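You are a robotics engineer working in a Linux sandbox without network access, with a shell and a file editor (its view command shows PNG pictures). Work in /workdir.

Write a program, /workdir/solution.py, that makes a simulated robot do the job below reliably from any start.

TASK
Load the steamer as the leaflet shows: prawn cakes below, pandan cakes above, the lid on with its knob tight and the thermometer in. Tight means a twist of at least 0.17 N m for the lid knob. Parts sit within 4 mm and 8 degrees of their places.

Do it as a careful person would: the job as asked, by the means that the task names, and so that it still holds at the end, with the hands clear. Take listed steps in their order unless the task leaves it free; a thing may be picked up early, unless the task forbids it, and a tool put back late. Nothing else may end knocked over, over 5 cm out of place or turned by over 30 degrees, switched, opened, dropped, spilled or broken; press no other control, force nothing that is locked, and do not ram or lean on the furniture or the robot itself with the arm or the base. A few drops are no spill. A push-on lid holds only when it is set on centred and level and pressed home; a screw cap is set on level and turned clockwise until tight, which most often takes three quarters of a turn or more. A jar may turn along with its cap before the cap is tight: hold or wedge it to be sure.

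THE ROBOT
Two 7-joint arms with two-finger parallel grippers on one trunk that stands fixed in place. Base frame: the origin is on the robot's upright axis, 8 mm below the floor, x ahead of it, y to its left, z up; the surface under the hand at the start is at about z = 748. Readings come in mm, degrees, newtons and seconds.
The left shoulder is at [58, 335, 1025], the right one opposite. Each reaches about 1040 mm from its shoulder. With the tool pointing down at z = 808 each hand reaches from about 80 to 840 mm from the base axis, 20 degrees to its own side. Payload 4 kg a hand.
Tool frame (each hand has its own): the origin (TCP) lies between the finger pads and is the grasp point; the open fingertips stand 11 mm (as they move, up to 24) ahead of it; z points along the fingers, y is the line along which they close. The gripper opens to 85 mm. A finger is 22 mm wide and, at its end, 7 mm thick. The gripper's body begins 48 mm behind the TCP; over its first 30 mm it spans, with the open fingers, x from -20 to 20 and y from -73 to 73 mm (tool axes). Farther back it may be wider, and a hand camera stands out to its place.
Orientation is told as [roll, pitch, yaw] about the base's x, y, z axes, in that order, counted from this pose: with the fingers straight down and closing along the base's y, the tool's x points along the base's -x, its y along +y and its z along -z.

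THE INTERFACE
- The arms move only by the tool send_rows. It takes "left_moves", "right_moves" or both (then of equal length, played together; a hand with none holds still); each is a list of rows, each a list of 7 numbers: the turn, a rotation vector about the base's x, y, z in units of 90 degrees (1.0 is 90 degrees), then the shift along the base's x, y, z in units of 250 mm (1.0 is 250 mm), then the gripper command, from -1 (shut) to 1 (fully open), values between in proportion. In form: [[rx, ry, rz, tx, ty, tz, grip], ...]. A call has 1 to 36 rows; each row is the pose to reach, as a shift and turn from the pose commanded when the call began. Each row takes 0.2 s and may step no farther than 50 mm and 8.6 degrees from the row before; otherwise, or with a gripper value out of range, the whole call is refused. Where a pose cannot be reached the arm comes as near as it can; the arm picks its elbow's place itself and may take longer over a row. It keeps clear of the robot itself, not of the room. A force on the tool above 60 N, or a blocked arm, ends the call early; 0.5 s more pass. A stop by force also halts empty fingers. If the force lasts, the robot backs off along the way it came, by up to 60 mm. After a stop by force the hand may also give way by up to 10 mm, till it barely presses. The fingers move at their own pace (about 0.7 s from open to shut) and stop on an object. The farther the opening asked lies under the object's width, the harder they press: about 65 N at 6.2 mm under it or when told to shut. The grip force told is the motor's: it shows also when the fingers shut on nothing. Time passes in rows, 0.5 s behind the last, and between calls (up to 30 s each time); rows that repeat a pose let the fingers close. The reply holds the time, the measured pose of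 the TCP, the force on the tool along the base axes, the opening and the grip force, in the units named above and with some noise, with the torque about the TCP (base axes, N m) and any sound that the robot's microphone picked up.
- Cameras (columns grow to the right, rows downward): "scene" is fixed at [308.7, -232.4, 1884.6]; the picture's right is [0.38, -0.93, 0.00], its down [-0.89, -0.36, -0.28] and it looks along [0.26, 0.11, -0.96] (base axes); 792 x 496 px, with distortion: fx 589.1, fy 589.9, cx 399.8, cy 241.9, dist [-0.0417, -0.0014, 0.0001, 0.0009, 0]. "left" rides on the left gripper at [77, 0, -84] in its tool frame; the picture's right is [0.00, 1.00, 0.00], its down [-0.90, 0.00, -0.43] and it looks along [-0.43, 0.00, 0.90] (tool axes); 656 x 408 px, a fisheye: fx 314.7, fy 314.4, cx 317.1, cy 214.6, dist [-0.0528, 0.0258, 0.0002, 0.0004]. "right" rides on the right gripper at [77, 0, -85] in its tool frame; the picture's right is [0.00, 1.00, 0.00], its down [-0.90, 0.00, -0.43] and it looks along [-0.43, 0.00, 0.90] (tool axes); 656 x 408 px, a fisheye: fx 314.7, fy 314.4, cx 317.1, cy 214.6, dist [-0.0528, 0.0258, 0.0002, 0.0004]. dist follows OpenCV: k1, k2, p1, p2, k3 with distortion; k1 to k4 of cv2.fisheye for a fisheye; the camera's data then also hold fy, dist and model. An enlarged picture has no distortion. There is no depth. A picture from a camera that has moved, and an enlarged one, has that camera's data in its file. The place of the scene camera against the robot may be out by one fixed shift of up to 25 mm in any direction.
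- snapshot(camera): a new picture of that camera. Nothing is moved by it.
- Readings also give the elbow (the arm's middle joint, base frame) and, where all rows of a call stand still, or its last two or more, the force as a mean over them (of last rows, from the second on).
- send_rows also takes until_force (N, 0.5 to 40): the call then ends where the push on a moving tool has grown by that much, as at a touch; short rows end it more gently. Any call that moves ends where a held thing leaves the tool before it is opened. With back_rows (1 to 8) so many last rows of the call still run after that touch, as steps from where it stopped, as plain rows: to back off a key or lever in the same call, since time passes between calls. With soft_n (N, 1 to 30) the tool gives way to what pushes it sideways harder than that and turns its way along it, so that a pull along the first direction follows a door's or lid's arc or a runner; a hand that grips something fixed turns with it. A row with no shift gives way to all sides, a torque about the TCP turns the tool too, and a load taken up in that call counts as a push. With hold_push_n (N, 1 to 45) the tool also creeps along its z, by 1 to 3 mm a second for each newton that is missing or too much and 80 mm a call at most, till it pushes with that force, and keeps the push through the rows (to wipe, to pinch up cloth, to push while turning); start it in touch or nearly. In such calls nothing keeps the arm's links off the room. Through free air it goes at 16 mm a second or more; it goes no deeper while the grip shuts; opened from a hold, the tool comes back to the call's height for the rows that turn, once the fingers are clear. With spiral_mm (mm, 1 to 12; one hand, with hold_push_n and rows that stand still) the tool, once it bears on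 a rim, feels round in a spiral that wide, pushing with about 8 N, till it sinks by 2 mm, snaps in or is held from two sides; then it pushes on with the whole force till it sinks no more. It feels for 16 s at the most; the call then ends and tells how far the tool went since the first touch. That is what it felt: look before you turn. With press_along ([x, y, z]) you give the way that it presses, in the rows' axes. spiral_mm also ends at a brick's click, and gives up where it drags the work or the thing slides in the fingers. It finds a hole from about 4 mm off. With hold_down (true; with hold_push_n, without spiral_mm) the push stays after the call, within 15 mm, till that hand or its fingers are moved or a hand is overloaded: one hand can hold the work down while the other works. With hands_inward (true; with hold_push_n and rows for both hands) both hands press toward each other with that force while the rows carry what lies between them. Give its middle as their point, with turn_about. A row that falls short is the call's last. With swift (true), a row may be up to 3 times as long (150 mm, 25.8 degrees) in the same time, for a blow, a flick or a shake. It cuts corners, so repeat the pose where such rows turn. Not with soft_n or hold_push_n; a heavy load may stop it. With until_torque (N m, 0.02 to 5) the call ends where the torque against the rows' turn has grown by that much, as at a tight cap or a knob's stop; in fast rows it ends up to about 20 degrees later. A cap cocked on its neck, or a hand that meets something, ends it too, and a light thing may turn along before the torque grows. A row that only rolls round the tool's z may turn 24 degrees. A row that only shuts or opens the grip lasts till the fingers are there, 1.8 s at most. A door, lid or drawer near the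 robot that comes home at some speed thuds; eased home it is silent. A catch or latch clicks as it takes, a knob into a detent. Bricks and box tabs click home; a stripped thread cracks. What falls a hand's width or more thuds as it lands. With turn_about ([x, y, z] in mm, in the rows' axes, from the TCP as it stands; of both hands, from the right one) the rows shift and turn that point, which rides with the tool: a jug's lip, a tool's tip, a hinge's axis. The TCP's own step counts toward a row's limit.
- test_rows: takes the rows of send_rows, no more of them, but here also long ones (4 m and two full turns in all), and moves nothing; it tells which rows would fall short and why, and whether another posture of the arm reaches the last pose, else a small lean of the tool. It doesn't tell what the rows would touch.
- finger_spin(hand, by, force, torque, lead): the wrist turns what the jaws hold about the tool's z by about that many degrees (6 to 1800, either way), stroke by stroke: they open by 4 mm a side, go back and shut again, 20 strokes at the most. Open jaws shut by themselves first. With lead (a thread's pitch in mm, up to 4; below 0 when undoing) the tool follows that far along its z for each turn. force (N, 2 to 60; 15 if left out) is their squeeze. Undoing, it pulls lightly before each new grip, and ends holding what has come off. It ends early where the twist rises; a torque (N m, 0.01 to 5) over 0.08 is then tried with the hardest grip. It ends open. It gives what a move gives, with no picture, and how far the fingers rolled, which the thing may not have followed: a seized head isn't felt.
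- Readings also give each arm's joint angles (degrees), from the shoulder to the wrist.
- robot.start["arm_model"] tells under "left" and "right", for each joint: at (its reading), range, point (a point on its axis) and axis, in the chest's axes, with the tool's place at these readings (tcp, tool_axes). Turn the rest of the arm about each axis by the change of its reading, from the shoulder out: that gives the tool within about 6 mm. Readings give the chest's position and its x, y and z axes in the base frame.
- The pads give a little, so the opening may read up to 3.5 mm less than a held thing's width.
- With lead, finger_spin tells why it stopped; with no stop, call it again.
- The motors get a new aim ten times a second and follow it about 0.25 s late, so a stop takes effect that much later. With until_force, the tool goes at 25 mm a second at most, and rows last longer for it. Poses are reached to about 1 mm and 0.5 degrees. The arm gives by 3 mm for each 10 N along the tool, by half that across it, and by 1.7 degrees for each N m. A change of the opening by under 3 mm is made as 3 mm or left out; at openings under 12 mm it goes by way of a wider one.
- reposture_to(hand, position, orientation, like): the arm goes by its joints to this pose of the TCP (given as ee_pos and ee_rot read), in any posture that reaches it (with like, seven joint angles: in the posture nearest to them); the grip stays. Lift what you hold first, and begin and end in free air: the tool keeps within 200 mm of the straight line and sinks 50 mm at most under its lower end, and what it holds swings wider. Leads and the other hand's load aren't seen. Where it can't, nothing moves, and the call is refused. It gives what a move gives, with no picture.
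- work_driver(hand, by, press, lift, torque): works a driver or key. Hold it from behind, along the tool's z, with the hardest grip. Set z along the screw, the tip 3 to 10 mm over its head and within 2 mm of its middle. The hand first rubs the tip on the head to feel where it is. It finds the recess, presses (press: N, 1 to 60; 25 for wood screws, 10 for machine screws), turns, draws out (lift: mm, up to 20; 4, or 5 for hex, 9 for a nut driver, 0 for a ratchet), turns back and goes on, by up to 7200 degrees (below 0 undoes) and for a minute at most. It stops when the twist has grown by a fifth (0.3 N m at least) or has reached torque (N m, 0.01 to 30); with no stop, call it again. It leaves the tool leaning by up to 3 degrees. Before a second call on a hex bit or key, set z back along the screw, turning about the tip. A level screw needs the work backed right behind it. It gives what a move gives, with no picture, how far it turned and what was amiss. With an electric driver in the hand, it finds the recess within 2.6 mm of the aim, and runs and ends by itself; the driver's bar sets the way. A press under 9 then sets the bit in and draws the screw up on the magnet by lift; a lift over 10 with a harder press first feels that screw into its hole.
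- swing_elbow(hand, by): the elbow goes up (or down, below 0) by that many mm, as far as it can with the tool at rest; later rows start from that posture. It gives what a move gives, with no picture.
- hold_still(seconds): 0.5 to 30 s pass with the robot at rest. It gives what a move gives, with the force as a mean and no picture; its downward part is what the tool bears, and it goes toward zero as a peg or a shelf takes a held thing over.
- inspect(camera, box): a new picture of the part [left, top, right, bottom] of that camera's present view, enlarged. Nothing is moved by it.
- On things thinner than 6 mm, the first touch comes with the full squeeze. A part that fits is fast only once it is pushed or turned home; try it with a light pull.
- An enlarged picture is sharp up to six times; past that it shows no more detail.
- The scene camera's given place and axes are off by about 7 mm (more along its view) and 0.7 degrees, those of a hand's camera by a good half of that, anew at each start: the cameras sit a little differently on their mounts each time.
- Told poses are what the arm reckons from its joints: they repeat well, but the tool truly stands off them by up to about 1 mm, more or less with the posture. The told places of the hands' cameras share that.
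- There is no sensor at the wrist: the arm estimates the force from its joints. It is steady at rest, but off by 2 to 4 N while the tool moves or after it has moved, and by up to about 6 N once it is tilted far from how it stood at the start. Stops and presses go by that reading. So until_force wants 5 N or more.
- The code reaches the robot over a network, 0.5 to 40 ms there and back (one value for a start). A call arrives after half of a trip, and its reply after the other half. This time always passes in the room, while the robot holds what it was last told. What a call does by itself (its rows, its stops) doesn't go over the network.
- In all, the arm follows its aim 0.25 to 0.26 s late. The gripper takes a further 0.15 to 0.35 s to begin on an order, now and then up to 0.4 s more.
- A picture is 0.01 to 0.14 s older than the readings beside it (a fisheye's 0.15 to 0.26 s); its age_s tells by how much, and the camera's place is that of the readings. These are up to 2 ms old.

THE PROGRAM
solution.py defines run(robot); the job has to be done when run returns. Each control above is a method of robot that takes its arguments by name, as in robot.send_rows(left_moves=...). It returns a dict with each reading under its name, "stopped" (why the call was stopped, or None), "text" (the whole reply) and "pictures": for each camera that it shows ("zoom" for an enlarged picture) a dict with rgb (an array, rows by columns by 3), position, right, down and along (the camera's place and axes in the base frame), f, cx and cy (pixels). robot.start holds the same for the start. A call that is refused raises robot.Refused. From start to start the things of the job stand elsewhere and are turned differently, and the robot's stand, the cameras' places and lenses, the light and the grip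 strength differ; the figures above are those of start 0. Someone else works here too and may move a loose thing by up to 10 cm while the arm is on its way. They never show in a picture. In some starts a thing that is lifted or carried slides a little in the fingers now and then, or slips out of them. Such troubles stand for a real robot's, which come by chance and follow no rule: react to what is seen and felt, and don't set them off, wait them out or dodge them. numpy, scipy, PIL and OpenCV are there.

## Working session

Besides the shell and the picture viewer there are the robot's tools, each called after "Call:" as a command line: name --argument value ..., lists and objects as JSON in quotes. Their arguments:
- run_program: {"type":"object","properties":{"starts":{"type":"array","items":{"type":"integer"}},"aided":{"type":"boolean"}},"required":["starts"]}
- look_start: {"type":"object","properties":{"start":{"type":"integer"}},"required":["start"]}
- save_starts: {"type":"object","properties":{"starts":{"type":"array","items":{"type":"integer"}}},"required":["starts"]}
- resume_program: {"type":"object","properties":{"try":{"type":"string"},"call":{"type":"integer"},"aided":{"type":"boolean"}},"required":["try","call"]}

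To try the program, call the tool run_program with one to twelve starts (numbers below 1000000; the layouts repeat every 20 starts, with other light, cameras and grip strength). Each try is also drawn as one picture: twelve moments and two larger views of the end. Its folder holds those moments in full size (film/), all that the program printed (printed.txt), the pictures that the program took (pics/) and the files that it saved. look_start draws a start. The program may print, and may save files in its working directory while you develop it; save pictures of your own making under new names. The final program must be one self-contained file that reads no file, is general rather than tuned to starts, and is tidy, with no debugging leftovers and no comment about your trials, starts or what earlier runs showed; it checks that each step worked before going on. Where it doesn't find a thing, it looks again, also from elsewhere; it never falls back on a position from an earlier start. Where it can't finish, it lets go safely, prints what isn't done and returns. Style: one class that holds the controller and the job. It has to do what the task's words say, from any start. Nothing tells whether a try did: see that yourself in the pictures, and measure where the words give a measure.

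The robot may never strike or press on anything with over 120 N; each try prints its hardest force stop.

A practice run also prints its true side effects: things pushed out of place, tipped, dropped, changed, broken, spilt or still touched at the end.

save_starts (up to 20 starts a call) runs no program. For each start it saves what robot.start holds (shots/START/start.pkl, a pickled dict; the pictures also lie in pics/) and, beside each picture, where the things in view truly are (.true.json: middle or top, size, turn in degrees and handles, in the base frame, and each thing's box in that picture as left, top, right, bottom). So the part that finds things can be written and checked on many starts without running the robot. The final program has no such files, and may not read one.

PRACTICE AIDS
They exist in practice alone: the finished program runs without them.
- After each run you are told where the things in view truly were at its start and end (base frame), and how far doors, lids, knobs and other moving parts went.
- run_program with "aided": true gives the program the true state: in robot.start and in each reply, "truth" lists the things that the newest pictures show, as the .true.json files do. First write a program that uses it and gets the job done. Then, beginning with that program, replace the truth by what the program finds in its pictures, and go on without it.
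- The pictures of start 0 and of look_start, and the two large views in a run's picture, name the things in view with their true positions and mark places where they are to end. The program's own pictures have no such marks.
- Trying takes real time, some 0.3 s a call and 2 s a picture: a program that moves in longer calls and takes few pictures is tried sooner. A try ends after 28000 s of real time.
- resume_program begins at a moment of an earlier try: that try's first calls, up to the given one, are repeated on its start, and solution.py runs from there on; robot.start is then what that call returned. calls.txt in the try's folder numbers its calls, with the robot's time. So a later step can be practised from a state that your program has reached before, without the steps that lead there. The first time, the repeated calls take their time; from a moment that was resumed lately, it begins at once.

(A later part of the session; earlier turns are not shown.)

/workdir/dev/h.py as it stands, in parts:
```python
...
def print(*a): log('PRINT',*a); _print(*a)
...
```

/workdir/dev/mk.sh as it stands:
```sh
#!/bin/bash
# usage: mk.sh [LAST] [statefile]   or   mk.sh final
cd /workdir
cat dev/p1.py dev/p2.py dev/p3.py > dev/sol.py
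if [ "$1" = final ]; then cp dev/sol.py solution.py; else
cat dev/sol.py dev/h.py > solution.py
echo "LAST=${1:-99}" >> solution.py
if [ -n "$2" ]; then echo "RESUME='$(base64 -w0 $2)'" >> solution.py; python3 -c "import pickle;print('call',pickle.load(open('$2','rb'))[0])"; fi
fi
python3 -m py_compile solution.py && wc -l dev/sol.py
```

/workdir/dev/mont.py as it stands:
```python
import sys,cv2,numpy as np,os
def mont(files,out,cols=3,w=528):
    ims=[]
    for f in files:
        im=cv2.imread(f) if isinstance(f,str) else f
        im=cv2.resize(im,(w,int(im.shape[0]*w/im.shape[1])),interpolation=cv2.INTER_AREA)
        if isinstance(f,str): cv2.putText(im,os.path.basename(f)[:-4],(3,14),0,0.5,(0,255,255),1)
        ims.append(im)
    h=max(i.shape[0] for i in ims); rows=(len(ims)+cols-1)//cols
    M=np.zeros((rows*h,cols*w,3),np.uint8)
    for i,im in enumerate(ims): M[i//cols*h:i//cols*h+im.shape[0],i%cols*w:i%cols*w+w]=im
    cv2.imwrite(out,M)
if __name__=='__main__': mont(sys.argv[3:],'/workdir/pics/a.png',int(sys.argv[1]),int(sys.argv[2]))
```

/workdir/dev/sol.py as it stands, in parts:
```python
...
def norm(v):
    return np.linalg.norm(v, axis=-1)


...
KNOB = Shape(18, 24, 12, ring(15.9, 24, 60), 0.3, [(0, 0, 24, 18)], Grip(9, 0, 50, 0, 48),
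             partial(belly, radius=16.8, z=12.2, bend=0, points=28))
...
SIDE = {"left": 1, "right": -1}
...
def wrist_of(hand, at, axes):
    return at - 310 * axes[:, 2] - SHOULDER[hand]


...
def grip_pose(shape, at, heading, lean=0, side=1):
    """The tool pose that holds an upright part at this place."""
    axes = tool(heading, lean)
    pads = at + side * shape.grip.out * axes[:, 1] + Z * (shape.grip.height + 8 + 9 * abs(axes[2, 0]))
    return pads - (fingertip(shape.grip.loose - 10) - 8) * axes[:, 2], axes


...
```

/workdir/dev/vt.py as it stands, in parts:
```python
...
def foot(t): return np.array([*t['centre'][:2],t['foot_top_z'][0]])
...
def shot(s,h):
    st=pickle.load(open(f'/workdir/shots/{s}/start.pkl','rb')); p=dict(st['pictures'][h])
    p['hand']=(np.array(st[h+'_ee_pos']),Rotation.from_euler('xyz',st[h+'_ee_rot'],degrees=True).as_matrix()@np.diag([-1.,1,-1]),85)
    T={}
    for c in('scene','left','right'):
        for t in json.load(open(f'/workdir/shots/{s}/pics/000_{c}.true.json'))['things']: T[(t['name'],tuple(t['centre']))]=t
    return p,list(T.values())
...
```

```bash
cd /workdir && sed -n '331,$p' dev/p3.py; echo ------; cat dev/h.py; echo -----; cat dev/x1.py
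```

```text
        part, plans = self.parts[name], []
        shape = part.shape
        leans = (0, 12, -12) if shape.radius > 50 else (0, 12, 22, 32, -15)
        for lean, side, first in product(leans, (1, -1)[:1 + bool(shape.grip.out)], range(0, shape.period, 12)):
            headings = np.arange(first, 360, shape.period)
            (pick, cost), (put, more) = (self.easiest(hand, [grip_pose(shape, at, a, lean, side) for a in turns], shape.grip.wide)
                                         for at, turns in ((part.at, headings), (place + Z * 24, headings + by)))
            plans.append((cost + more + (lean / 8) ** 2, pick, put))
        _, pick, put = min(plans, key=lambda plan: plan[0])
        axes = put[1] @ pick[1].T @ turn(Z * bearing(part.axes[:, 0]))
        self.grasp(hand, name, *pick)
        self.travel(hand, *self.holding(hand, place + Z * 26, axes))
        self.regard(hand)
        if shape is KNOB:
            place = self.steady_top(self.picture(hand)).at + Z * KNOB_SEAT
        self.seat(hand, place, axes, NESTING)
        self.release(hand)

    def steady_top(self, pic):
        """The steamer's uppermost part as this picture, taken from just above it, shows it."""
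        top = self.parts[self.top]
        seen = fit(pic, top.shape, [(top.at, top.axes)], 10, SLIDE)
        if seen.score < 0.25:
            raise RuntimeError("the steamer is not where it was")
        return seen

    # ------------------------------------------------------------ the job: each step returns True once it is seen done

    def view_tier(self, hand, name):
        """Looks at a tier from several sides, which tells how the camera sits on the hand."""
        self.unwind(hand)
        tier, views = self.examine(hand, name, TIER), []
        middle = tier.at + Z * 12
        for heading, lean, distance in ((0, 25, 330), (75, 35, 230), (75, 5, 210), (-75, 0, 210)):
            self.look_down(hand, middle, distance, [SIDE[hand] * heading], [lean])
            pic = self.picture(hand, middle, 95)
            views.append((pic, fit(pic, TIER, [(tier.at + Z * z, tier.axes) for z in range(-10, 11, 2)], 20, FREE, tries=3)))
        self.tier_views[hand] = views
        return min(seen.score for _, seen in views) > 0.4 and mount_errors([views])[2] < 0.7

    def survey(self):
        errors, self.table, _ = mount_errors(list(self.tier_views.values()))
        self.mount = dict(zip(self.tier_views, errors))
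        self.parts = {name: part._replace(at=flat(part.at) + Z * self.table) for name, part in self.parts.items()}
        pot = self.examine("right", "pot", POT)
        pics = [pic for hand in ("right", "left") for pic in self.sweep(hand, 1)]
        self.parts.update({f"leaflet {k}": leaflet for k, leaflet in enumerate(leaflets_in(pics, pot.at))})
        for note, pic in product((self.note_cakes, self.note_clutter), pics):
            note(pic)
        return True

    def stack(self, hand, name, shape):
        """Sets a tier or the lid on the steamer, centred over the pot and turned like it."""
        if name not in self.parts or not self.on_steamer(self.parts[name].at):
            base = self.examine(hand, self.top, self.parts[self.top].shape if self.top in self.parts else POT)
            self.yaw += wrap(bearing(base.axes[:, 0]) - self.yaw, base.shape.period)
        base, part = self.parts[self.top], self.examine(hand, name, shape)
        place = base.at - self.offset / max(1, norm(self.offset) / 0.7) + Z * (base.shape.height - NESTING)
        by = wrap(self.yaw - bearing(part.axes[:, 0]), shape.period)
        if norm(part.at - place) > 2.8 or angle(part.axes[:, 2], Z) > 1.5 or abs(by) > 2.5:
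            return self.carry(hand, name, place, by)
        self.top, self.offset = name, self.offset + flat(part.at - base.at)
        return True

    def loose_cakes(self, flavour):
        return [name for name in self.parts if name.startswith(flavour)]

    def fill(self, flavour):
        """Sets one more cake in the top tier."""
        tier = self.parts[self.top]
        loaded = [part.at for name, part in self.parts.items() if name.startswith("loaded")]
        holes = [hole for hole in (HOLES + Z * CUP_SEAT) @ tier.axes.T if all(norm(tier.at + hole - at) > 20 for at in loaded)]
        if not holes:
            return True
        for hand in SIDE:
            pics = self.sweep(hand, 3)
            while len(self.loose_cakes(flavour)) < len(holes) and (pic := next(pics, None)):
                self.note_cakes(pic)
        if not self.loose_cakes(flavour):
            raise RuntimeError(f"no more {flavour} cakes are to be seen")
        hand, name, hole, pick, put = self.plan_cake(self.loose_cakes(flavour), holes)
        try:
            self.load_cake(hand, name, hole, pick, put)
        except RuntimeError:
            self.let_go(hand)
            self.find_cake(hand, name)
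            raise

    def plan_cake(self, names, holes):
        """Shares the holes out so that every cake can be brought to its own, and picks the easiest one."""
        middle, styles = self.parts[self.top].at, list(product(SIDE, (0, 12, 22, -15)))
        picks = {(name, hand, lean): self.easiest(hand, [grip_pose(CUP, self.parts[name].at, a, lean) for a in range(0, 360, 12)],
                                                  CUP.grip.wide, excess(SIDE[hand] * (middle - self.parts[name].at)[1], 100, 10))
                 for name in names for hand, lean in styles}
        puts = [{(hand, lean): self.easiest(hand, [grip_pose(CUP, middle + hole + Z * 54, bearing(hole) + a, lean) for a in (0, 180)],
                                            CUP.grip.loose, (lean / 8) ** 2) for hand, lean in styles} for hole in holes]
        costs = np.array([[[picks[(name, *style)][1] + put[style][1] for style in styles] for put in puts] for name in names])
        plans = []
        for cake, hole in zip(*linear_sum_assignment(costs.min(2))):
            name, (hand, lean) = names[cake], styles[costs[cake, hole].argmin()]
            pick, cost = picks[name, hand, lean]
            urgency = 1000 * self.on_steamer(self.parts[name].at) + 20 * self.on_steamer(self.aim[hand][:3]) - cost
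            plans.append((urgency, hand, name, holes[hole], pick, puts[hole][hand, lean][0]))
        return max(plans, key=lambda plan: plan[0])[1:]

    def load_cake(self, hand, name, hole, pick, put):
        self.grasp(hand, name, *pick)
        self.travel(hand, *put)
        self.regard(hand)
        place, axes = self.steady_top(self.picture(hand)).at + hole, self.in_hand(hand).axes
        self.seat(hand, place, turn(swing(axes[:, 2], Z)) @ axes, 10)
        self.release(hand)
        pic = self.picture(hand, place + Z * 20, 70)
        place = self.steady_top(pic).at + hole
        cup = cup_near(pic, place, 9)
        if cup.score < 0.4 or norm(flat(cup.at - place)) > 4 or angle(cup.axes[:, 2], Z) > 5:
            raise RuntimeError(f"the {name} does not sit in its hole")
        self.parts[f"loaded {name}"] = self.parts.pop(name)._replace(at=place)

    def find_cake(self, hand, name):
        """Looks for a cake that has gone astray."""
        last = self.parts.pop(name).at
        tier = self.examine(hand, self.top, TIER)
        pic = self.picture(hand, tier.at + Z * 30, 110)
        for middle in circles(pic, 23.3, tier.at[2] + CUP_SEAT + 28, 0.4)[:8]:
            cup = refine([pic], CUP, middle - Z * 26, UPRIGHT, SHIFT_TILT)
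            if cup.score > 0.5 and flavour_of(pic, cup) and all(norm(cup.at - part.at) > 25 for part in self.parts.values() if part.shape is CUP):
                self.parts[name] = cup
                return
        self.note_cakes(next(self.sweep(hand, 1, [last])))

    def set_knob(self):
        lid = self.examine("right", "lid", LID)
        self.lid_place = lid.at
        if self.knob_on("right", lid):
            return True
        self.examine("right", "knob", KNOB)
        self.note_clutter(self.picture("right"))
        self.carry("right", "knob", lid.at + Z * KNOB_SEAT, 0)

    def knob_on(self, hand, lid):
        seat = lid.at + Z * (KNOB_SEAT - 2)
        knob = locate(self.picture(hand, seat + Z * 20, 50), KNOB, seat, 8, SLIDE)
        return knob.score > 0.45 and norm(knob.at - seat) < 3

    def hold_lid(self, hand, lid):
        """Presses on the lid's slope with the fingertips, from the side, so that it does not turn with the knob."""
        bearings = [SIDE[hand] * a for a in range(50, 131, 10) if angle(toward(SIDE[hand] * a), lid.axes[:, 0]) > 28]
        poses = [(lid.at + 65 * toward(a) + Z * 36 - tool(a, -50) @ [10, 0, 23], tool(a, -50)) for a in bearings]
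        self.travel(hand, *self.easiest(hand, poses, 14, [((abs(a) - 90) / 15) ** 2 for a in bearings])[0], 14)
        if not self.move(hand, by=Z * -26, shift=2, until_force=6):
            raise RuntimeError("the holding hand did not meet the lid")
        self.move(hand, by=Z * -11, shift=3)

    def tighten(self):
        """Screws the knob down stroke by stroke until the twist shows that it is tight."""
        def at_knob(hand, lid, roll, turned=0):
            heading = bearing(lid.at - SHOULDER[hand]) + roll
            return grip_pose(KNOB, lid.at + Z * (KNOB_SEAT - min(turned / 360, 4)), heading)

        hand = min(SIDE, key=lambda h: strain(h, *at_knob(h, self.parts["lid"], 0)) + 20 * SIDE[h])
        lid = self.examine(hand, "lid", LID)
        at, axes = at_knob(hand, lid, 80)
        self.travel(hand, at + Z * 22, axes, KNOB.grip.loose)
        self.hold_lid(OTHER[hand], lid)
        if self.move(hand, at, until_force=10):
            raise RuntimeError("the fingers met something at the knob")
        tight = False
        for turned in range(0, 2200, 160):
            self.move(hand, *at_knob(hand, lid, 80, turned))
            self.set_opening(hand, 0)
            self.move(hand, by=Z * -4, shift=2)
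            at, axes = at_knob(hand, lid, -80, turned + 160)
            while not tight and self.move(hand, at - Z * 4, axes, twist=8 if turned < 900 else 3, until_torque=0.33):
                tight = self.twist_holds(hand)
            self.move(hand, by=Z * max(0, self.pose(hand)[0][2] - self.aim[hand][2]))
            self.set_opening(hand, KNOB.grip.loose)
            if tight:
                break
        for each in (hand, OTHER[hand]):
            self.move(each, by=Z * 36, shift=12)
        return tight

    def twist_holds(self, hand):
        """Turns on in small steps to tell a tight knob from noise in the torque."""
        twists = []
        for _ in range(4):
            self.move(hand, axes=turn(Z * -2.5) @ pose_at(self.aim[hand])[1], twist=1.5)
            twists.append(self.read(hand, "moment")[2])
            if twists[-1] > 0.5 or sum(twists[-2:]) > 0.7:
                return True
        return False

    def straighten_lid(self):
        """Turns and slides the lid back by its knob if it has followed the tightening."""
        lid = self.examine("right", "lid", LID)
        by, shift = wrap(self.yaw - bearing(lid.axes[:, 0])), flat(self.lid_place - lid.at)
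        if abs(by) < 1.2 and (norm(shift) < 0.8 or norm(self.offset - shift) < 1.5):
            return True
        knob = lid.at + Z * (KNOB_SEAT - 4)
        poses = [grip_pose(KNOB, knob + Z * 24, a, lean) for a in range(-60, 91, 15) for lean in (0, 12)]
        at, axes = self.easiest("right", poses, KNOB.grip.loose)[0]
        self.travel("right", at, axes, KNOB.grip.loose)
        self.move("right", by=Z * -24, until_force=10)
        self.close_on("right", "knob", self.parts["knob"]._replace(at=knob, axes=UPRIGHT))
        self.move("right", *self.holding("right", knob + shift, turn(Z * by)), shift=1, twist=3)
        self.release("right")

    def insertion(self, hand, offset, turned):
        """The tool pose that holds the thermometer just over the grommet, and its cost."""
        lid = self.parts["lid"]
        above = lid.at + lid.axes @ GROMMET + Z * (GAUGE.height + 14)
        return self.easiest(hand, [(above - tool(a) @ turned.T @ offset, tool(a) @ turned.T) for a in range(0, 360, 12)],
                            GAUGE.grip.loose, [excess(abs(wrap(a - self.yaw, 180)), 40, 3) for a in range(0, 360, 12)])

    def take_gauge(self):
        """Takes the thermometer across its dial. Returns whether the other hand has to take it over."""
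        gauge, plans = self.examine("right", "thermometer", GAUGE), []
        self.note_clutter(self.picture("right"))
        for slant in range(-180, 180, 10):
            poses = []
            for roll in range(0, 360, 12):
                axes = gauge.axes @ turn(Z * roll) @ turn(Y * -slant)
                at = gauge.at - 14 * axes[:, 2]
                low = self.table + 2 - (at + hand_points(34)[:, :3] @ axes.T)[hand_points(34)[:, 3] == 0, 2].min()
                if angle(axes[:, 2], -Z) < 50 and abs(axes[2, 1]) < 0.25:
                    poses.append((at + max(low, 0) / axes[2, 2] * axes[:, 2], axes))
            if poses:
                pick, cost = self.easiest("right", poses, GAUGE.grip.wide, [(angle(axes[:, 2], -Z) / 12) ** 2 for _, axes in poses])
                if abs(slant) <= 90:
                    plans.append((cost + self.insertion("right", 14 * Z, turn(Y * slant))[1] + (slant / 16) ** 2, pick, slant, False))
                if not -100 < slant < 90:
                    plans.append((cost + 30, pick, slant, True))
        _, pick, slant, over = min(plans, key=lambda plan: plan[0])
        self.parts["thermometer"] = gauge._replace(axes=pick[1] @ turn(Y * slant))
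        self.grasp("right", "thermometer", *pick)
        return over

    def hand_over(self):
        """The left hand takes the dial from the front, its fingers crosswise to those of the right hand."""
        slant = min((0, -8, -16), key=lambda a: self.insertion("left", 16 * Z, turn(Y * a))[1] + (a / 8) ** 2)
        y, plans = min(self.parts["lid"].at[1] - 170, -130), []
        for x, z, heading, lean, roll in product((420, 500), (220, 290), (60, 85, 110), (-40, -60, -80), range(-90, 91, 45)):
            at, axes = np.array([x, y, self.table + z]), tool(heading, lean) @ turn(Z * roll)
            left = axes @ turn(Y * -slant)
            right, cost = self.easiest("right", [self.holding("right", at, axes @ turn(Z * a)) for a in (90, -90)], 34)
            plans.append((cost + self.easiest("left", [(at - 16 * left[:, 2], left)], 52)[1] + z / 50, right, left))
        _, right, left = min(plans, key=lambda plan: plan[0])
        self.travel("right", *right)
        gauge = self.in_hand("right")
        self.travel("left", gauge.at - 66 * left[:, 2], left, GAUGE.grip.wide)
        poses = [(gauge.at + slid * left[:, 2], turn(right[1][:, 1] * a) @ gauge.axes) for a in range(-18, 19, 6) for slid in (-4, 0, 4)]
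        seen = fit(self.picture("left", gauge.at, 40), GAUGE, poses, 12, SHIFT_TILT, left, tries=4)
        if seen.score < 0.5:
            raise RuntimeError("the left hand does not see the dial")
        left = turn(swing(gauge.axes[:, 2], seen.axes[:, 2])) @ left
        self.move("left", seen.at - 40 * left[:, 2], left, shift=15)
        if self.move("left", seen.at - 17 * left[:, 2], until_force=8):
            raise RuntimeError("the hands met at the dial")
        self.close_on("left", "thermometer", seen)
        del self.held["right"]
        self.set_opening("right", GAUGE.grip.wide)
        self.move("right", by=-70 * right[1][:, 2], shift=15)
        self.move("left", by=-40 * left[:, 2], shift=20)
        self.park("right")

    def insert_gauge(self):
        lid = self.examine("right", "lid", LID)
        place = lid.at + lid.axes @ GROMMET + Z * 6
        seen = fit(self.picture("right", place, 35), GAUGE, [(place, tool(0))], 6, SHIFT)
        if seen.score > 0.5 and norm(seen.at - place) < 6:
            return True
        hand = "right"
        if self.take_gauge():
            self.hand_over()
            hand = "left"
        self.travel(hand, *self.insertion(hand, *self.held[hand][1:])[0])
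        self.regard(hand)
        lid, axes = self.steady_top(self.picture(hand)), self.in_hand(hand).axes
        self.seat(hand, lid.at + lid.axes @ GROMMET + Z * 6, turn(swing(axes[:, 2], -Z)) @ axes, 30)
        self.release(hand)

    def let_go(self, hand):
        if hand in self.held:
            self.put_back(hand)
        else:
            self.move(hand, by=Z * 30, shift=15)

    def persist(self, step, tries):
        for _ in range(tries):
            try:
                if step():
                    return True
            except (RuntimeError, self.robot.Refused) as setback:
                print(f"Setback: {setback}")
                for hand in sorted(SIDE, key=lambda h: h in self.held):
                    self.let_go(hand)
        return False

    def job(self):
        return [("measuring the left camera", partial(self.view_tier, "left", "lower tier"), 4),
                ("measuring the right camera", partial(self.view_tier, "right", "upper tier"), 4),
                ("surveying the table", self.survey, 3),
                ("the lower tier", partial(self.stack, "left", "lower tier", TIER), 7),
                ("the prawn cakes", partial(self.fill, "prawn"), 14),
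                ("the upper tier", partial(self.stack, "right", "upper tier", TIER), 7),
                ("the pandan cakes", partial(self.fill, "pandan"), 14),
                ("the lid", partial(self.stack, "right", "lid", LID), 7),
                ("the knob", self.set_knob, 6),
                ("tightening the knob", self.tighten, 3),
                ("straightening the lid", self.straighten_lid, 4),
                ("the thermometer", self.insert_gauge, 6)]

    def run(self):
        job = self.job()
        while job and self.persist(*job[0][1:]):
            job.pop(0)
        for hand in SIDE:
            self.park(hand)
        print("Not done: " + ", ".join(label for label, _, _ in job) if job else "The steamer is loaded.")


def run(robot):
    SteamerLoader(robot).run()
------


# ======== development harness
import sys, time, pickle, traceback
np.set_printoptions(precision=1,suppress=True,linewidth=220)
T0=time.time(); LOG=open('log.txt','w',1); _print=print; S={'n':0,'truth':None,'me':None,'calls':0}
def log(*a): _print('%4.0f %5.0f #%d'%(time.time()-T0,S['me'].readings['time_s'] if S['me'] else 0,S['calls']),*a,file=LOG)
def print(*a): log('PRINT',*a); _print(*a)
NAMES={id(POT):'steamer pot',id(TIER):'steamer tier',id(CUP):'cake',id(LID):'steamer lid',id(KNOBBED_LID):'steamer lid',id(KNOB):'lid knob',id(GAUGE):'thermometer',id(LEAFLET):'leaflet'}
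def versus(f):
    n=NAMES.get(id(f.shape),'?'); c=f.at+f.axes[:,2]*(15 if f.shape is GAUGE else f.shape.height/2)
    L=[t for t in S['truth'] or [] if t['name'].endswith(n)]
    s='%s %s yaw %.1f tilt %.1f score %.2f'%(n,f.at,bearing(f.axes[:,0]),angle(f.axes[:,2],-Z if f.shape is GAUGE else Z),f.score)
    if L:
        t=min(L,key=lambda t:norm(c-t['centre'])); s+=' ERR %s yaw %.1f ttilt %d'%(c-t['centre'],wrap(bearing(f.axes[:,0])-t['yaw'],f.shape.period) if f.shape.period>12 else 0,t['tilt'])
    return s
def wrapf(name):
    g=globals()[name]
    def w(*a,**k):
        r=g(*a,**k); c=sys._getframe(1).f_code.co_name
        if c not in('locate','<listcomp>'): log('   ',name,c,versus(r))
        return r
    globals()[name]=w
wrapf('fit'); wrapf('locate')
class Counted:
    def __init__(s,r): s.r=r; s.start=r.start; s.Refused=r.Refused
    def __getattr__(s,k):
        def f(**kw): S['calls']+=1; return getattr(s.r,k)(**kw)
        return f
class Dev(SteamerLoader):
    def play(s,h,stops,*a,**k):
        f=sys._getframe(1); c=f.f_code.co_name+'<'+f.f_back.f_code.co_name
        try: return super().play(h,stops,*a,**k)
        finally:
            r=s.readings; ex=[l[:160] for l in r['text'].split('\n') if not l.startswith(('stops so','left_','right_','chest','time_s','left joints','right joints','stopped'))]
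            e=coordinates(*s.pose(h),stops[-1][6])-stops[-1]
            log(h[0],c,s.pose(h)[0],'h%.0f l%.0f'%(s.aim[h][6],norm(s.aim[h][3:6])),'e',e[:3],'%.1f'%norm(e[3:]),'F',s.read(h,'contact_force'),'M%.2f'%s.read(h,'moment')[2],'o',r[h+'_opening'],r[h+'_gripper_force'],'j',np.round(r[h+'_joint angles']).astype(int),(r['stopped'] or '')[:110],ex or '')
    def picture(s,h,*a):
        p=super().picture(h,*a); S['n']+=1; c=sys._getframe(1).f_code.co_name
        q={k:v for k,v in p.items() if k!='rgb'}; q['png']=cv2.imencode('.png',p['rgb'])[1]; q['truth']=S['truth']; q['table']=s.table; q['held']=s.in_hand(h)[1:3] if h in s.held else None; q['top']=s.parts[s.top][1:3] if s.top in s.parts else None
        pickle.dump(q,open('p%03d.pkl'%S['n'],'wb')); log('PIC',S['n'],h,c); return p
    def state(s):
        d={k:v for k,v in s.__dict__.items() if k not in('robot','readings','tier_views')}
        d['parts']={n:(NAMES[id(p.shape)],*p[1:]) for n,p in s.parts.items()}; d['lens']={h:{k:v for k,v in s.robot.start['pictures'][h].items() if k!='rgb'} for h in SIDE}; return d
    def persist(s,step,tries):
        S['step']=S.get('step',-1)+1; pickle.dump((S['calls'],S['step'],s.state()),open('state%d.pkl'%S['step'],'wb'))
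        log('STEP',S['step'],getattr(step,'func',step).__name__); r=super().persist(step,tries)
        if S['step']==2:
            log('table',s.table,s.mount,'clutter',len(s.clutter))
            for n,p in s.parts.items(): log('   ',n,p.at,'%.2f'%p.score)
        return r
    def job(s): return super().job()[S.get('step',-1)+1:LAST]
    def let_go(s,h):
        if sys.exc_info()[1]: log('TRACE',[f.name for f in traceback.extract_tb(sys.exc_info()[2])],sys.exc_info()[1])
        return super().let_go(h)
LAST=99; RESUME=None
def run(robot):
    r=Counted(robot)
    for k in('snapshot','inspect'):
        def f(k=k,**kw):
            S['calls']+=1; x=getattr(robot,k)(**kw); S['truth']=x.get('truth'); return x
        setattr(r,k,f)
    me=S['me']=Dev(r)
    if RESUME:
        import base64; S['calls'],step,d=pickle.loads(base64.b64decode(RESUME)); S['step']=step-1; sh={NAMES[id(x)]:x for x in(POT,TIER,CUP,KNOBBED_LID,LID,KNOB,GAUGE,LEAFLET)}
        r.start=dict(r.start,pictures={h:dict(v,rgb=np.zeros((408,656,3),np.uint8)) for h,v in d.pop('lens').items()})
        d['parts']={n:Found(sh[p[0]],*p[1:]) for n,p in d['parts'].items()}; me.__dict__.update(d)
    try: me.run()
    except Exception: log(traceback.format_exc()); raise
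    log('END cpu',time.process_time())
-----

def tr(s,h,tag):
    s.robot.snapshot(camera='scene'); T=S['truth']; s.picture(h); T={(t['name'],round(t['centre'][2]/9)):t for t in T+S['truth']}.values()
    log('TRUTH',tag,' | '.join('%s %d'%([int(v) for v in t['centre'][:2]],t['yaw']) for t in sorted(T,key=lambda t:t['centre'][2]) if t['name'] in('steamer pot','steamer tier','steamer lid','lid knob')))
def tighten(s):
    lidr=s.examine('right','lid',KNOBBED_LID)
    h='left'; lid=s.examine(h,'lid',KNOBBED_LID); ahead=bearing(lid.at-SHOULDER[h]); knob=lid.at+Z*KNOB_SEAT
    def roll(a,z,tw=23.5):
        g=s.aim[h].copy(); g[6]=a; g[2]+=z; s.play(h,[g],twist=tw)
    p,ax=grip_pose(KNOB,knob,ahead-90); s.travel(h,p+Z*18,ax,48); s.move(h,p,until_force=10); seen=[]
    for a in(-90,90):
        roll(ahead+a,0); seen.append(fit(s.picture(h,knob+Z*20,40),KNOB,[(knob,UPRIGHT)],6,SLIDE).at)
    knob=np.mean(seen,0); log('KNOB',seen)
    def at(t): return grip_pose(KNOB,knob-Z*min(t/360,4),0)[0]
    tr(s,h,'start')
    ax=tool(bearing(lidr.axes[:,0]),-55); g=lidr.at+lidr.axes@GROMMET-Z*8-ax@[11,0,23.3]
    s.travel('right',g+Z*22,ax,24); s.move('right',g,shift=4,until_force=8); s.set_opening('right',18); s.picture('right'); s.picture('right',lidr.at+lidr.axes@GROMMET,40)
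    def dev(tag): log('DEV',tag,*[v for k in('right','left') for v in((s.pose(k)[0]-s.aim[k][:3])[:2],s.read(k,'contact_force')[0],s.read(k,'moment')[2])])
    for k in range(7):
        roll(ahead+100,0)
        s.set_opening(h,0); s.move(h,at(200*k)-Z*(4 if k==0 else 1),shift=4); roll(ahead-100,0); dev(k); s.set_opening(h,44); s.move(h,at(200*k+200))
        if k in(0,3,6): tr(s,h,'stroke%d'%k)
    a=ahead+30; roll(a,0); s.set_opening(h,0); dev('base'); base=s.pose('right')[0]
    for k in range(16):
        a-=5; roll(a,0,2.5); dev(1405+5*k)
        if k>3: tr(s,h,'')
        if norm(s.pose('right')[0]-base)>5: break
    s.set_opening(h,48); s.set_opening('right',26); s.move(h,by=Z*18); s.move('right',by=Z*30); tr(s,h,'open'); return True
Dev.tighten=tighten; Dev.fill=lambda s,f: True
```

```bash
cd /workdir && ls runs | tail -12; ls runs/022_start0 | head -30; cat dev/lg.sh; cat dev/sub.py; cat dev/vt.py; for s in 0 1 2 3; do echo == $s; grep -E "DEV|TRUTH|KNOB" runs/022_start$s/log.txt | cut -c1-200 | tail -32; done 2>/dev/null | head -90
```

```text
020_start2
020_start3
020_start4
021_start0
021_start14
021_start3
021_start4
022_start0
022_start14
022_start3
022_start4
tmp
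calls.txt
film
film.png
log.txt
p001.pkl
p002.pkl
p003.pkl
p004.pkl
p005.pkl
p006.pkl
p007.pkl
p008.pkl
p009.pkl
p010.pkl
p011.pkl
p012.pkl
p013.pkl
p014.pkl
p015.pkl
p016.pkl
p017.pkl
p018.pkl
p019.pkl
p020.pkl
p021.pkl
p022.pkl
p023.pkl
p024.pkl
p025.pkl
p026.pkl
#!/bin/bash
# lg.sh run pattern [width]
grep -E "$2" runs/$1/log.txt | sed -E 's/^ *[0-9]+ +[0-9]+ //; s/ +/ /g; s/\[ /[/g; s/ \]/]/g; s/steamer //; s/stopped in row ([0-9]+) \((left|right) hand\): the force on the tool changed.*/TOUCH/' | cut -c1-${3:-170}
def sub(f,a,b,n=1):
    f='/workdir/dev/'+f+'.py'; s=open(f).read(); assert s.count(a)==n,(f,a,s.count(a)); open(f,'w').write(s.replace(a,b))
def between(f,a,z,b):
    """replace from start of a up to (not including) z"""
    f='/workdir/dev/'+f+'.py'; s=open(f).read(); assert s.count(a)==1,(f,a,s.count(a)); i=s.index(a); j=s.index(z,i+len(a)); open(f,'w').write(s[:i]+b+s[j:])
import sys,pickle,glob,time,os
sys.path.insert(0,'/workdir/dev')
from sol import *
from mont import mont
np.set_printoptions(precision=2,suppress=True,linewidth=220)
def load(f,x=None):
    p=pickle.load(open(f+'.pkl','rb'))
    if isinstance(p['hand'],str):
        h=p['hand']; p['name']=h; p['hand']=(*p['poses'][h],p.get('opening',{h:85})[h])
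    return p if x is None else corrected(p,x[p['name']])
def corrected(pic,x):
    A=np.stack([pic['right'],pic['down'],pic['along']],1); B=A@turn(x[3:6])
    return {**pic,'position':pic['position']+A@x[:3],'right':B[:,0],'down':B[:,1],'along':B[:,2]}
def draw(pic,items,k=1):
    im=cv2.resize(pic['rgb'][...,::-1],None,fx=k,fy=k,interpolation=cv2.INTER_CUBIC)
    for shape,f in items:
        for u in outline(pic,shape,f[0],f[1])[1]:
            u=(u+.5+.5j)*k-.5-.5j; cv2.circle(im,(int(u.real*16),int(u.imag*16)),20,(255,0,255),-1,cv2.LINE_AA,4)
    return im
def truth(run): return pickle.load(open(run+'/truth.pkl','rb'))
def get(T,n,p): return sorted([t for t in T if t['name']==n],key=lambda t:norm(np.array(t['centre'][:2])-p[:2]))[0]
def foot(t): return np.array([*t['centre'][:2],t['foot_top_z'][0]])
import json
def shot(s,h):
    st=pickle.load(open(f'/workdir/shots/{s}/start.pkl','rb')); p=dict(st['pictures'][h])
    p['hand']=(np.array(st[h+'_ee_pos']),Rotation.from_euler('xyz',st[h+'_ee_rot'],degrees=True).as_matrix()@np.diag([-1.,1,-1]),85)
    T={}
    for c in('scene','left','right'):
        for t in json.load(open(f'/workdir/shots/{s}/pics/000_{c}.true.json'))['things']: T[(t['name'],tuple(t['centre']))]=t
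    return p,list(T.values())
SHOTS=list(range(20))+list(range(200,260))
def pl(run,n):
    p=pickle.load(open(f'/workdir/runs/{run}/p{n:03d}.pkl','rb')); p['rgb']=cv2.imdecode(p.pop('png'),1); return p
def drawf(pic,fs,k=1): return draw(pic,[(f.shape,(f.at,f.axes)) for f in fs],k)
def pics_of(run,caller):
    return [int(l.split('PIC')[1].split()[0]) for l in open(f'/workdir/runs/{run}/log.txt') if ' PIC ' in l and l.split()[-1]==caller]
def sheet(ims,cols,w,out='/workdir/pics/a.png'):
    h=int(max(i.shape[0]*w/i.shape[1] for i in ims)); S=np.zeros((-(-len(ims)//cols)*h,cols*w,3),np.uint8)
    for k,i in enumerate(ims):
        j=cv2.resize(i,(w,int(i.shape[0]*w/i.shape[1])),interpolation=cv2.INTER_AREA); S[k//cols*h:k//cols*h+len(j),k%cols*w:k%cols*w+w]=j
    cv2.imwrite(out,S)
== 0
 242   264 #156 KNOB [array([638.6, -22.1, 936.6]), array([639.9, -20.1, 936.6])]
 244   264 #158 TRUTH start [639, -21] -94 | [638, -21] -94 | [640, -21] -94 | [640, -20] -95 | [640, -20] 99
 266   280 #168 DEV 0 [ 0.1 -0.1] 0.6 0.02 [-0.4 -0.5] 0.3 -0.13
 271   282 #172 TRUTH stroke0 [639, -21] -94 | [638, -21] -94 | [640, -21] -94 | [639, -21] -95 | [639, -21] -101
 290   294 #178 DEV 1 [-0.2  0.2] -0.8 -0.05 [-1.1 -0.1] 1.8 -0.12
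 317   308 #186 DEV 2 [0.2 0.2] -0.7 -0.21 [ 0.1 -0.9] 1.2 0.04
 367   321 #194 DEV 3 [0.4 0.1] 0.3 -0.07 [-0.6 -0.2] -1.4 0.02
 370   323 #198 TRUTH stroke3 [639, -21] -94 | [639, -21] -94 | [640, -22] -94 | [639, -20] -95 | [639, -20] 20
 392   335 #204 DEV 4 [-0.1  0.3] -1.3 0.0 [-0.5 -0.5] 1.5 -0.05
 427   348 #212 DEV 5 [ 0.4 -0. ] 0.3 -0.12 [-0.1 -0.9] -0.1 -0.13
 447   361 #220 DEV 6 [0.4 0.1] 0.2 -0.14 [-0.  -0.6] -0.1 -0.07
 450   363 #224 TRUTH stroke6 [639, -21] -94 | [639, -21] -94 | [639, -22] -94 | [639, -22] -95 | [639, -22] 139
 454   368 #226 DEV base [0.4 0.1] 0.3 -0.13 [-0.6 -1. ] -1.0 -0.02
 456   368 #227 DEV 1405 [0.4 0.1] 0.3 -0.11 [-0.6 -1. ] -0.8 -0.03
 458   369 #228 DEV 1410 [0.4 0.1] 0.2 -0.13 [-0.6 -1. ] -0.9 0.04
 460   370 #229 DEV 1415 [0.4 0.1] 0.3 -0.12 [-0.6 -1. ] -0.9 0.14
 462   371 #230 DEV 1420 [0.4 0.1] 0.3 -0.11 [-0.6 -1. ] -0.8 0.11
 464   372 #231 DEV 1425 [0.4 0.1] 0.2 -0.13 [-0.6 -1. ] -0.8 0.15
 466   372 #233 TRUTH  [639, -21] -94 | [639, -21] -94 | [639, -22] -94 | [639, -22] -95 | [639, -22] 114
 468   373 #234 DEV 1430 [0.1 0.2] -0.4 -0.12 [-0.5 -1.2] -0.6 0.16
 470   373 #236 TRUTH  [639, -21] -94 | [639, -21] -94 | [639, -22] -94 | [639, -22] -96 | [639, -22] 109
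 475   374 #237 DEV 1435 [0.1 0.3] -1.1 -0.12 [-0.2 -1.2] -0.8 0.21
 476   374 #239 TRUTH  [639, -21] -94 | [639, -21] -94 | [639, -22] -94 | [639, -22] -96 | [639, -22] 104
 480   375 #240 DEV 1440 [0.1 0.3] -1.3 -0.1 [-0.  -1.1] 0.3 0.15
 482   375 #242 TRUTH  [639, -21] -94 | [639, -21] -94 | [639, -22] -94 | [640, -22] -96 | [640, -22] 99
 485   376 #243 DEV 1445 [-1.3  1.4] -4.1 -0.01 [ 1.2 -0.6] 2.2 0.3
 487   376 #245 TRUTH  [639, -21] -94 | [639, -21] -94 | [639, -22] -94 | [641, -21] -99 | [641, -21] 95
 491   377 #246 DEV 1450 [-3.3  2.8] -7.6 0.05 [ 2.9 -0.9] 6.9 0.52
 493   377 #248 TRUTH  [643, -23] -93 | [646, -23] -93 | [644, -21] -92 | [643, -21] -103 | [642, -21] 91
 496   378 #249 DEV 1455 [-6.   4.6] -10.5 -0.08 [ 3.9 -0.3] 9.5 0.7
 498   378 #251 TRUTH  [643, -23] -93 | [645, -23] -93 | [644, -21] -92 | [643, -21] -108 | [643, -21] 86
 506   382 #257 TRUTH open [643, -23] -93 | [645, -23] -93 | [646, -23] -91 | [647, -23] -103 | [647, -23] 91
== 1
== 2
== 3
 307   342 #192 KNOB [array([466.4,  -6.7, 926.1]), array([467.5,  -4.2, 926.1])]
 309   342 #194 TRUTH start [469, -3] -87 | [469, -5] -87 | [469, -4] -87 | [467, -5] -87 | [467, -5] -39
 330   357 #204 DEV 0 [-0.7 -0. ] 0.1 -0.07 [ 0.3 -0.2] -1.1 0.22
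 334   360 #208 TRUTH stroke0 [469, -3] -87 | [469, -5] -87 | [469, -5] -87 | [468, -5] -88 | [468, -5] 121
 357   370 #214 DEV 1 [-0.6 -0.1] -0.5 -0.27 [0.1 0.3] -0.4 0.14
 381   382 #222 DEV 2 [-0.7 -0.1] -0.8 -0.05 [0.8 0.7] 0.1 0.16
 411   393 #230 DEV 3 [-0.5 -0.1] 0.1 -0.09 [0.4 0.7] -1.0 0.14
 414   395 #234 TRUTH stroke3 [469, -3] -87 | [468, -5] -88 | [466, -5] -89 | [467, -5] -89 | [467, -5] -120
 434   405 #240 DEV 4 [-0.6  0.1] 0.4 0.0 [0.9 0.7] 1.2 0.23
 463   416 #248 DEV 5 [-0.5 -0. ] 0.7 0.11 [1.  0.7] 0.7 0.18
 491   428 #256 DEV 6 [-0.4 -0. ] 0.7 0.08 [0.4 0.2] 0.2 0.21
 494   430 #260 TRUTH stroke6 [469, -3] -87 | [469, -5] -89 | [467, -5] -89 | [467, -5] -89 | [467, -5] 0
 498   433 #262 DEV base [-0.7 -0.1] 1.1 0.06 [0.7 0.1] -0.8 0.22
 501   434 #263 DEV 1405 [-0.7 -0.1] 0.9 0.03 [ 0.4 -0.2] -1.3 0.26
 504   435 #264 DEV 1410 [-0.7 -0.1] 1.0 0.03 [ 0.4 -0.2] -1.8 0.16
 509   436 #265 DEV 1415 [-0.7 -0.1] 1.0 0.04 [ 0.4 -0.2] -2.0 0.18
 512   437 #266 DEV 1420 [-0.7 -0.1] 0.9 0.05 [ 0.5 -0.2] -2.4 0.11
 516   438 #267 DEV 1425 [-0.9 -0. ] 0.3 0.06 [ 0.9 -0.3] -0.7 0.38
 518   438 #269 TRUTH  [469, -3] -87 | [469, -5] -89 | [467, -5] -89 | [468, -5] -90 | [468, -5] -25
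 521   439 #270 DEV 1430 [-1.4  0.3] -0.9 0.03 [ 0.9 -0.1] -0.1 0.25
 522   439 #272 TRUTH  [469, -3] -87 | [469, -5] -89 | [467, -5] -89 | [468, -5] -90 | [468, -5] -30
 526   440 #273 DEV 1435 [-1.3  0.3] -1.4 0.04 [ 1.1 -0.1] 1.5 0.36
 527   440 #275 TRUTH  [469, -3] -87 | [469, -5] -89 | [467, -5] -89 | [468, -5] -91 | [468, -5] -35
 530   441 #276 DEV 1440 [-1.3  0.3] -1.4 0.06 [ 1.  -0.1] 1.9 0.37
 532   441 #278 TRUTH  [469, -3] -87 | [469, -5] -89 | [467, -5] -89 | [468, -5] -91 | [468, -5] -40
 535   442 #279 DEV 1445 [-2.2  0.6] -3.0 0.08 [1.8 0.2] 1.8 0.58
 537   442 #281 TRUTH  [469, -3] -87 | [469, -5] -89 | [467, -5] -89 | [469, -5] -93 | [469, -5] -45
 540   443 #282 DEV 1450 [-4.3  2.1] -5.4 0.16 [3.9 0.5] 5.2 0.61
 542   443 #284 TRUTH  [469, -3] -87 | [470, -5] -89 | [470, -5] -90 | [471, -5] -97 | [471, -5] -49
 545   444 #285 DEV 1455 [-5.4  2.7] -7.0 0.24 [4.8 0.6] 7.4 0.66
 547   444 #287 TRUTH  [469, -3] -87 | [470, -4] -89 | [471, -5] -91 | [472, -5] -100 | [472, -5] -52
 563   449 #293 TRUTH open [470, -4] -87 | [472, -5] -89 | [474, -6] -90 | [475, -6] -97 | [475, -6] -49
```

View /workdir/start0/pics/000_scene.png

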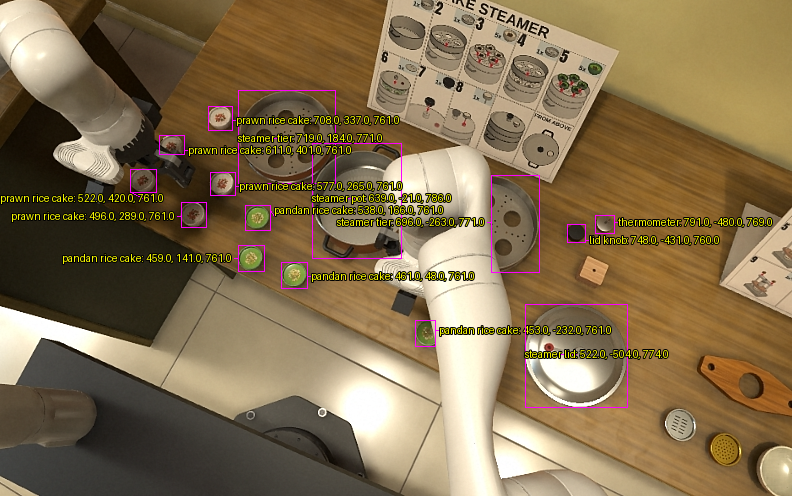

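```bash
cd /workdir && dev/mk.sh >/dev/null; cat > /tmp/a.py <<'E'
from vt import *
for s in range(20):
    p,T=shot(s,'left')
    g={n:[t for t in T if t['name']==n] for n in('steamer pot','thermometer','lid knob','steamer lid')}
    pot=g['steamer pot'][0]; f=foot(pot)
    at,ax=grip_pose(KNOB,f+Z*(144+44.5),0)
    th=g['thermometer'][0] if g['thermometer'] else None
    print(s,f,pot['yaw'],'L %.0f R %.0f'%tuple(norm(wrist_of(h,at,ax)) for h in SIDE), th and (th['centre'],th['tilt'],th['yaw']))
E
cd dev && python3 /tmp/a.py 2>&1 || (cp /tmp/a.py a.py; python3 a.py)
```

```text
Traceback (most recent call last):
  File "/tmp/a.py", line 1, in <module>
    from vt import *
ModuleNotFoundError: No module named 'vt'
0 [639. -21. 748.] -94.0 L 727 R 707 ([791.0, -480.0, 769.0], 180, -79.0)
1 [549. -92. 735.] -89.0 L 693 R 598 ([652.0, -676.0, 756.0], 180, 143.0)
2 [514. -71. 732.] -88.0 L 655 R 578 ([724.0, -459.0, 742.0], 62, 102.0)
3 [469.  -3. 737.] -87.0 L 584 R 581 ([365.0, -572.0, 758.0], 180, 39.0)
4 [565. -29. 736.] -85.0 L 669 R 639 ([496.0, -205.0, 757.0], 180, -65.0)
5 [575.  46. 737.] -88.0 L 640 R 686 ([475.0, -214.0, 753.0], 90, -115.0)
6 [515.   9. 745.] -90.0 L 614 R 624 ([692.0, -412.0, 762.0], 90, -12.0)
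7 [551.  -3. 744.] -94.0 L 647 R 644 ([687.0, -421.0, 765.0], 180, -177.0)
8 [ 526. -107.  740.] -92.0 L 689 R 575 ([624.0, -499.0, 756.0], 90, 150.0)
9 [606. -67. 739.] -85.0 L 722 R 657 ([862.0, -385.0, 755.0], 90, -23.0)
10 [433.   2. 730.] 96.0 L 554 R 556 ([767.0, -341.0, 747.0], 90, -43.0)
11 [498.   5. 742.] -92.0 L 603 R 608 ([778.0, -275.0, 763.0], 180, -53.0)
12 [584. -51. 736.] -93.0 L 695 R 644 ([799.0, -486.0, 752.0], 90, -133.0)
13 [540.  28. 744.] -94.0 L 623 R 653 ([834.0, -376.0, 755.0], 62, -62.0)
14 [575. 102. 731.] -84.0 L 614 R 717 ([503.0, -186.0, 741.0], 62, 153.0)
15 [573. -40. 734.] -85.0 L 680 R 640 ([872.0, -392.0, 744.0], 62, -64.0)
16 [596.  47. 732.] -82.0 L 654 R 701 ([844.0, -365.0, 742.0], 62, 177.0)
17 [563. -46. 736.] -86.0 L 677 R 630 ([669.0, -547.0, 752.0], 90, 73.0)
18 [ 456. -116.  745.] -96.0 L 651 R 518 ([486.0, -644.0, 756.0], 62, -61.0)
19 [ 528. -111.  737.] -90.0 L 691 R 574 ([599.0, -664.0, 747.0], 62, -95.0)
```

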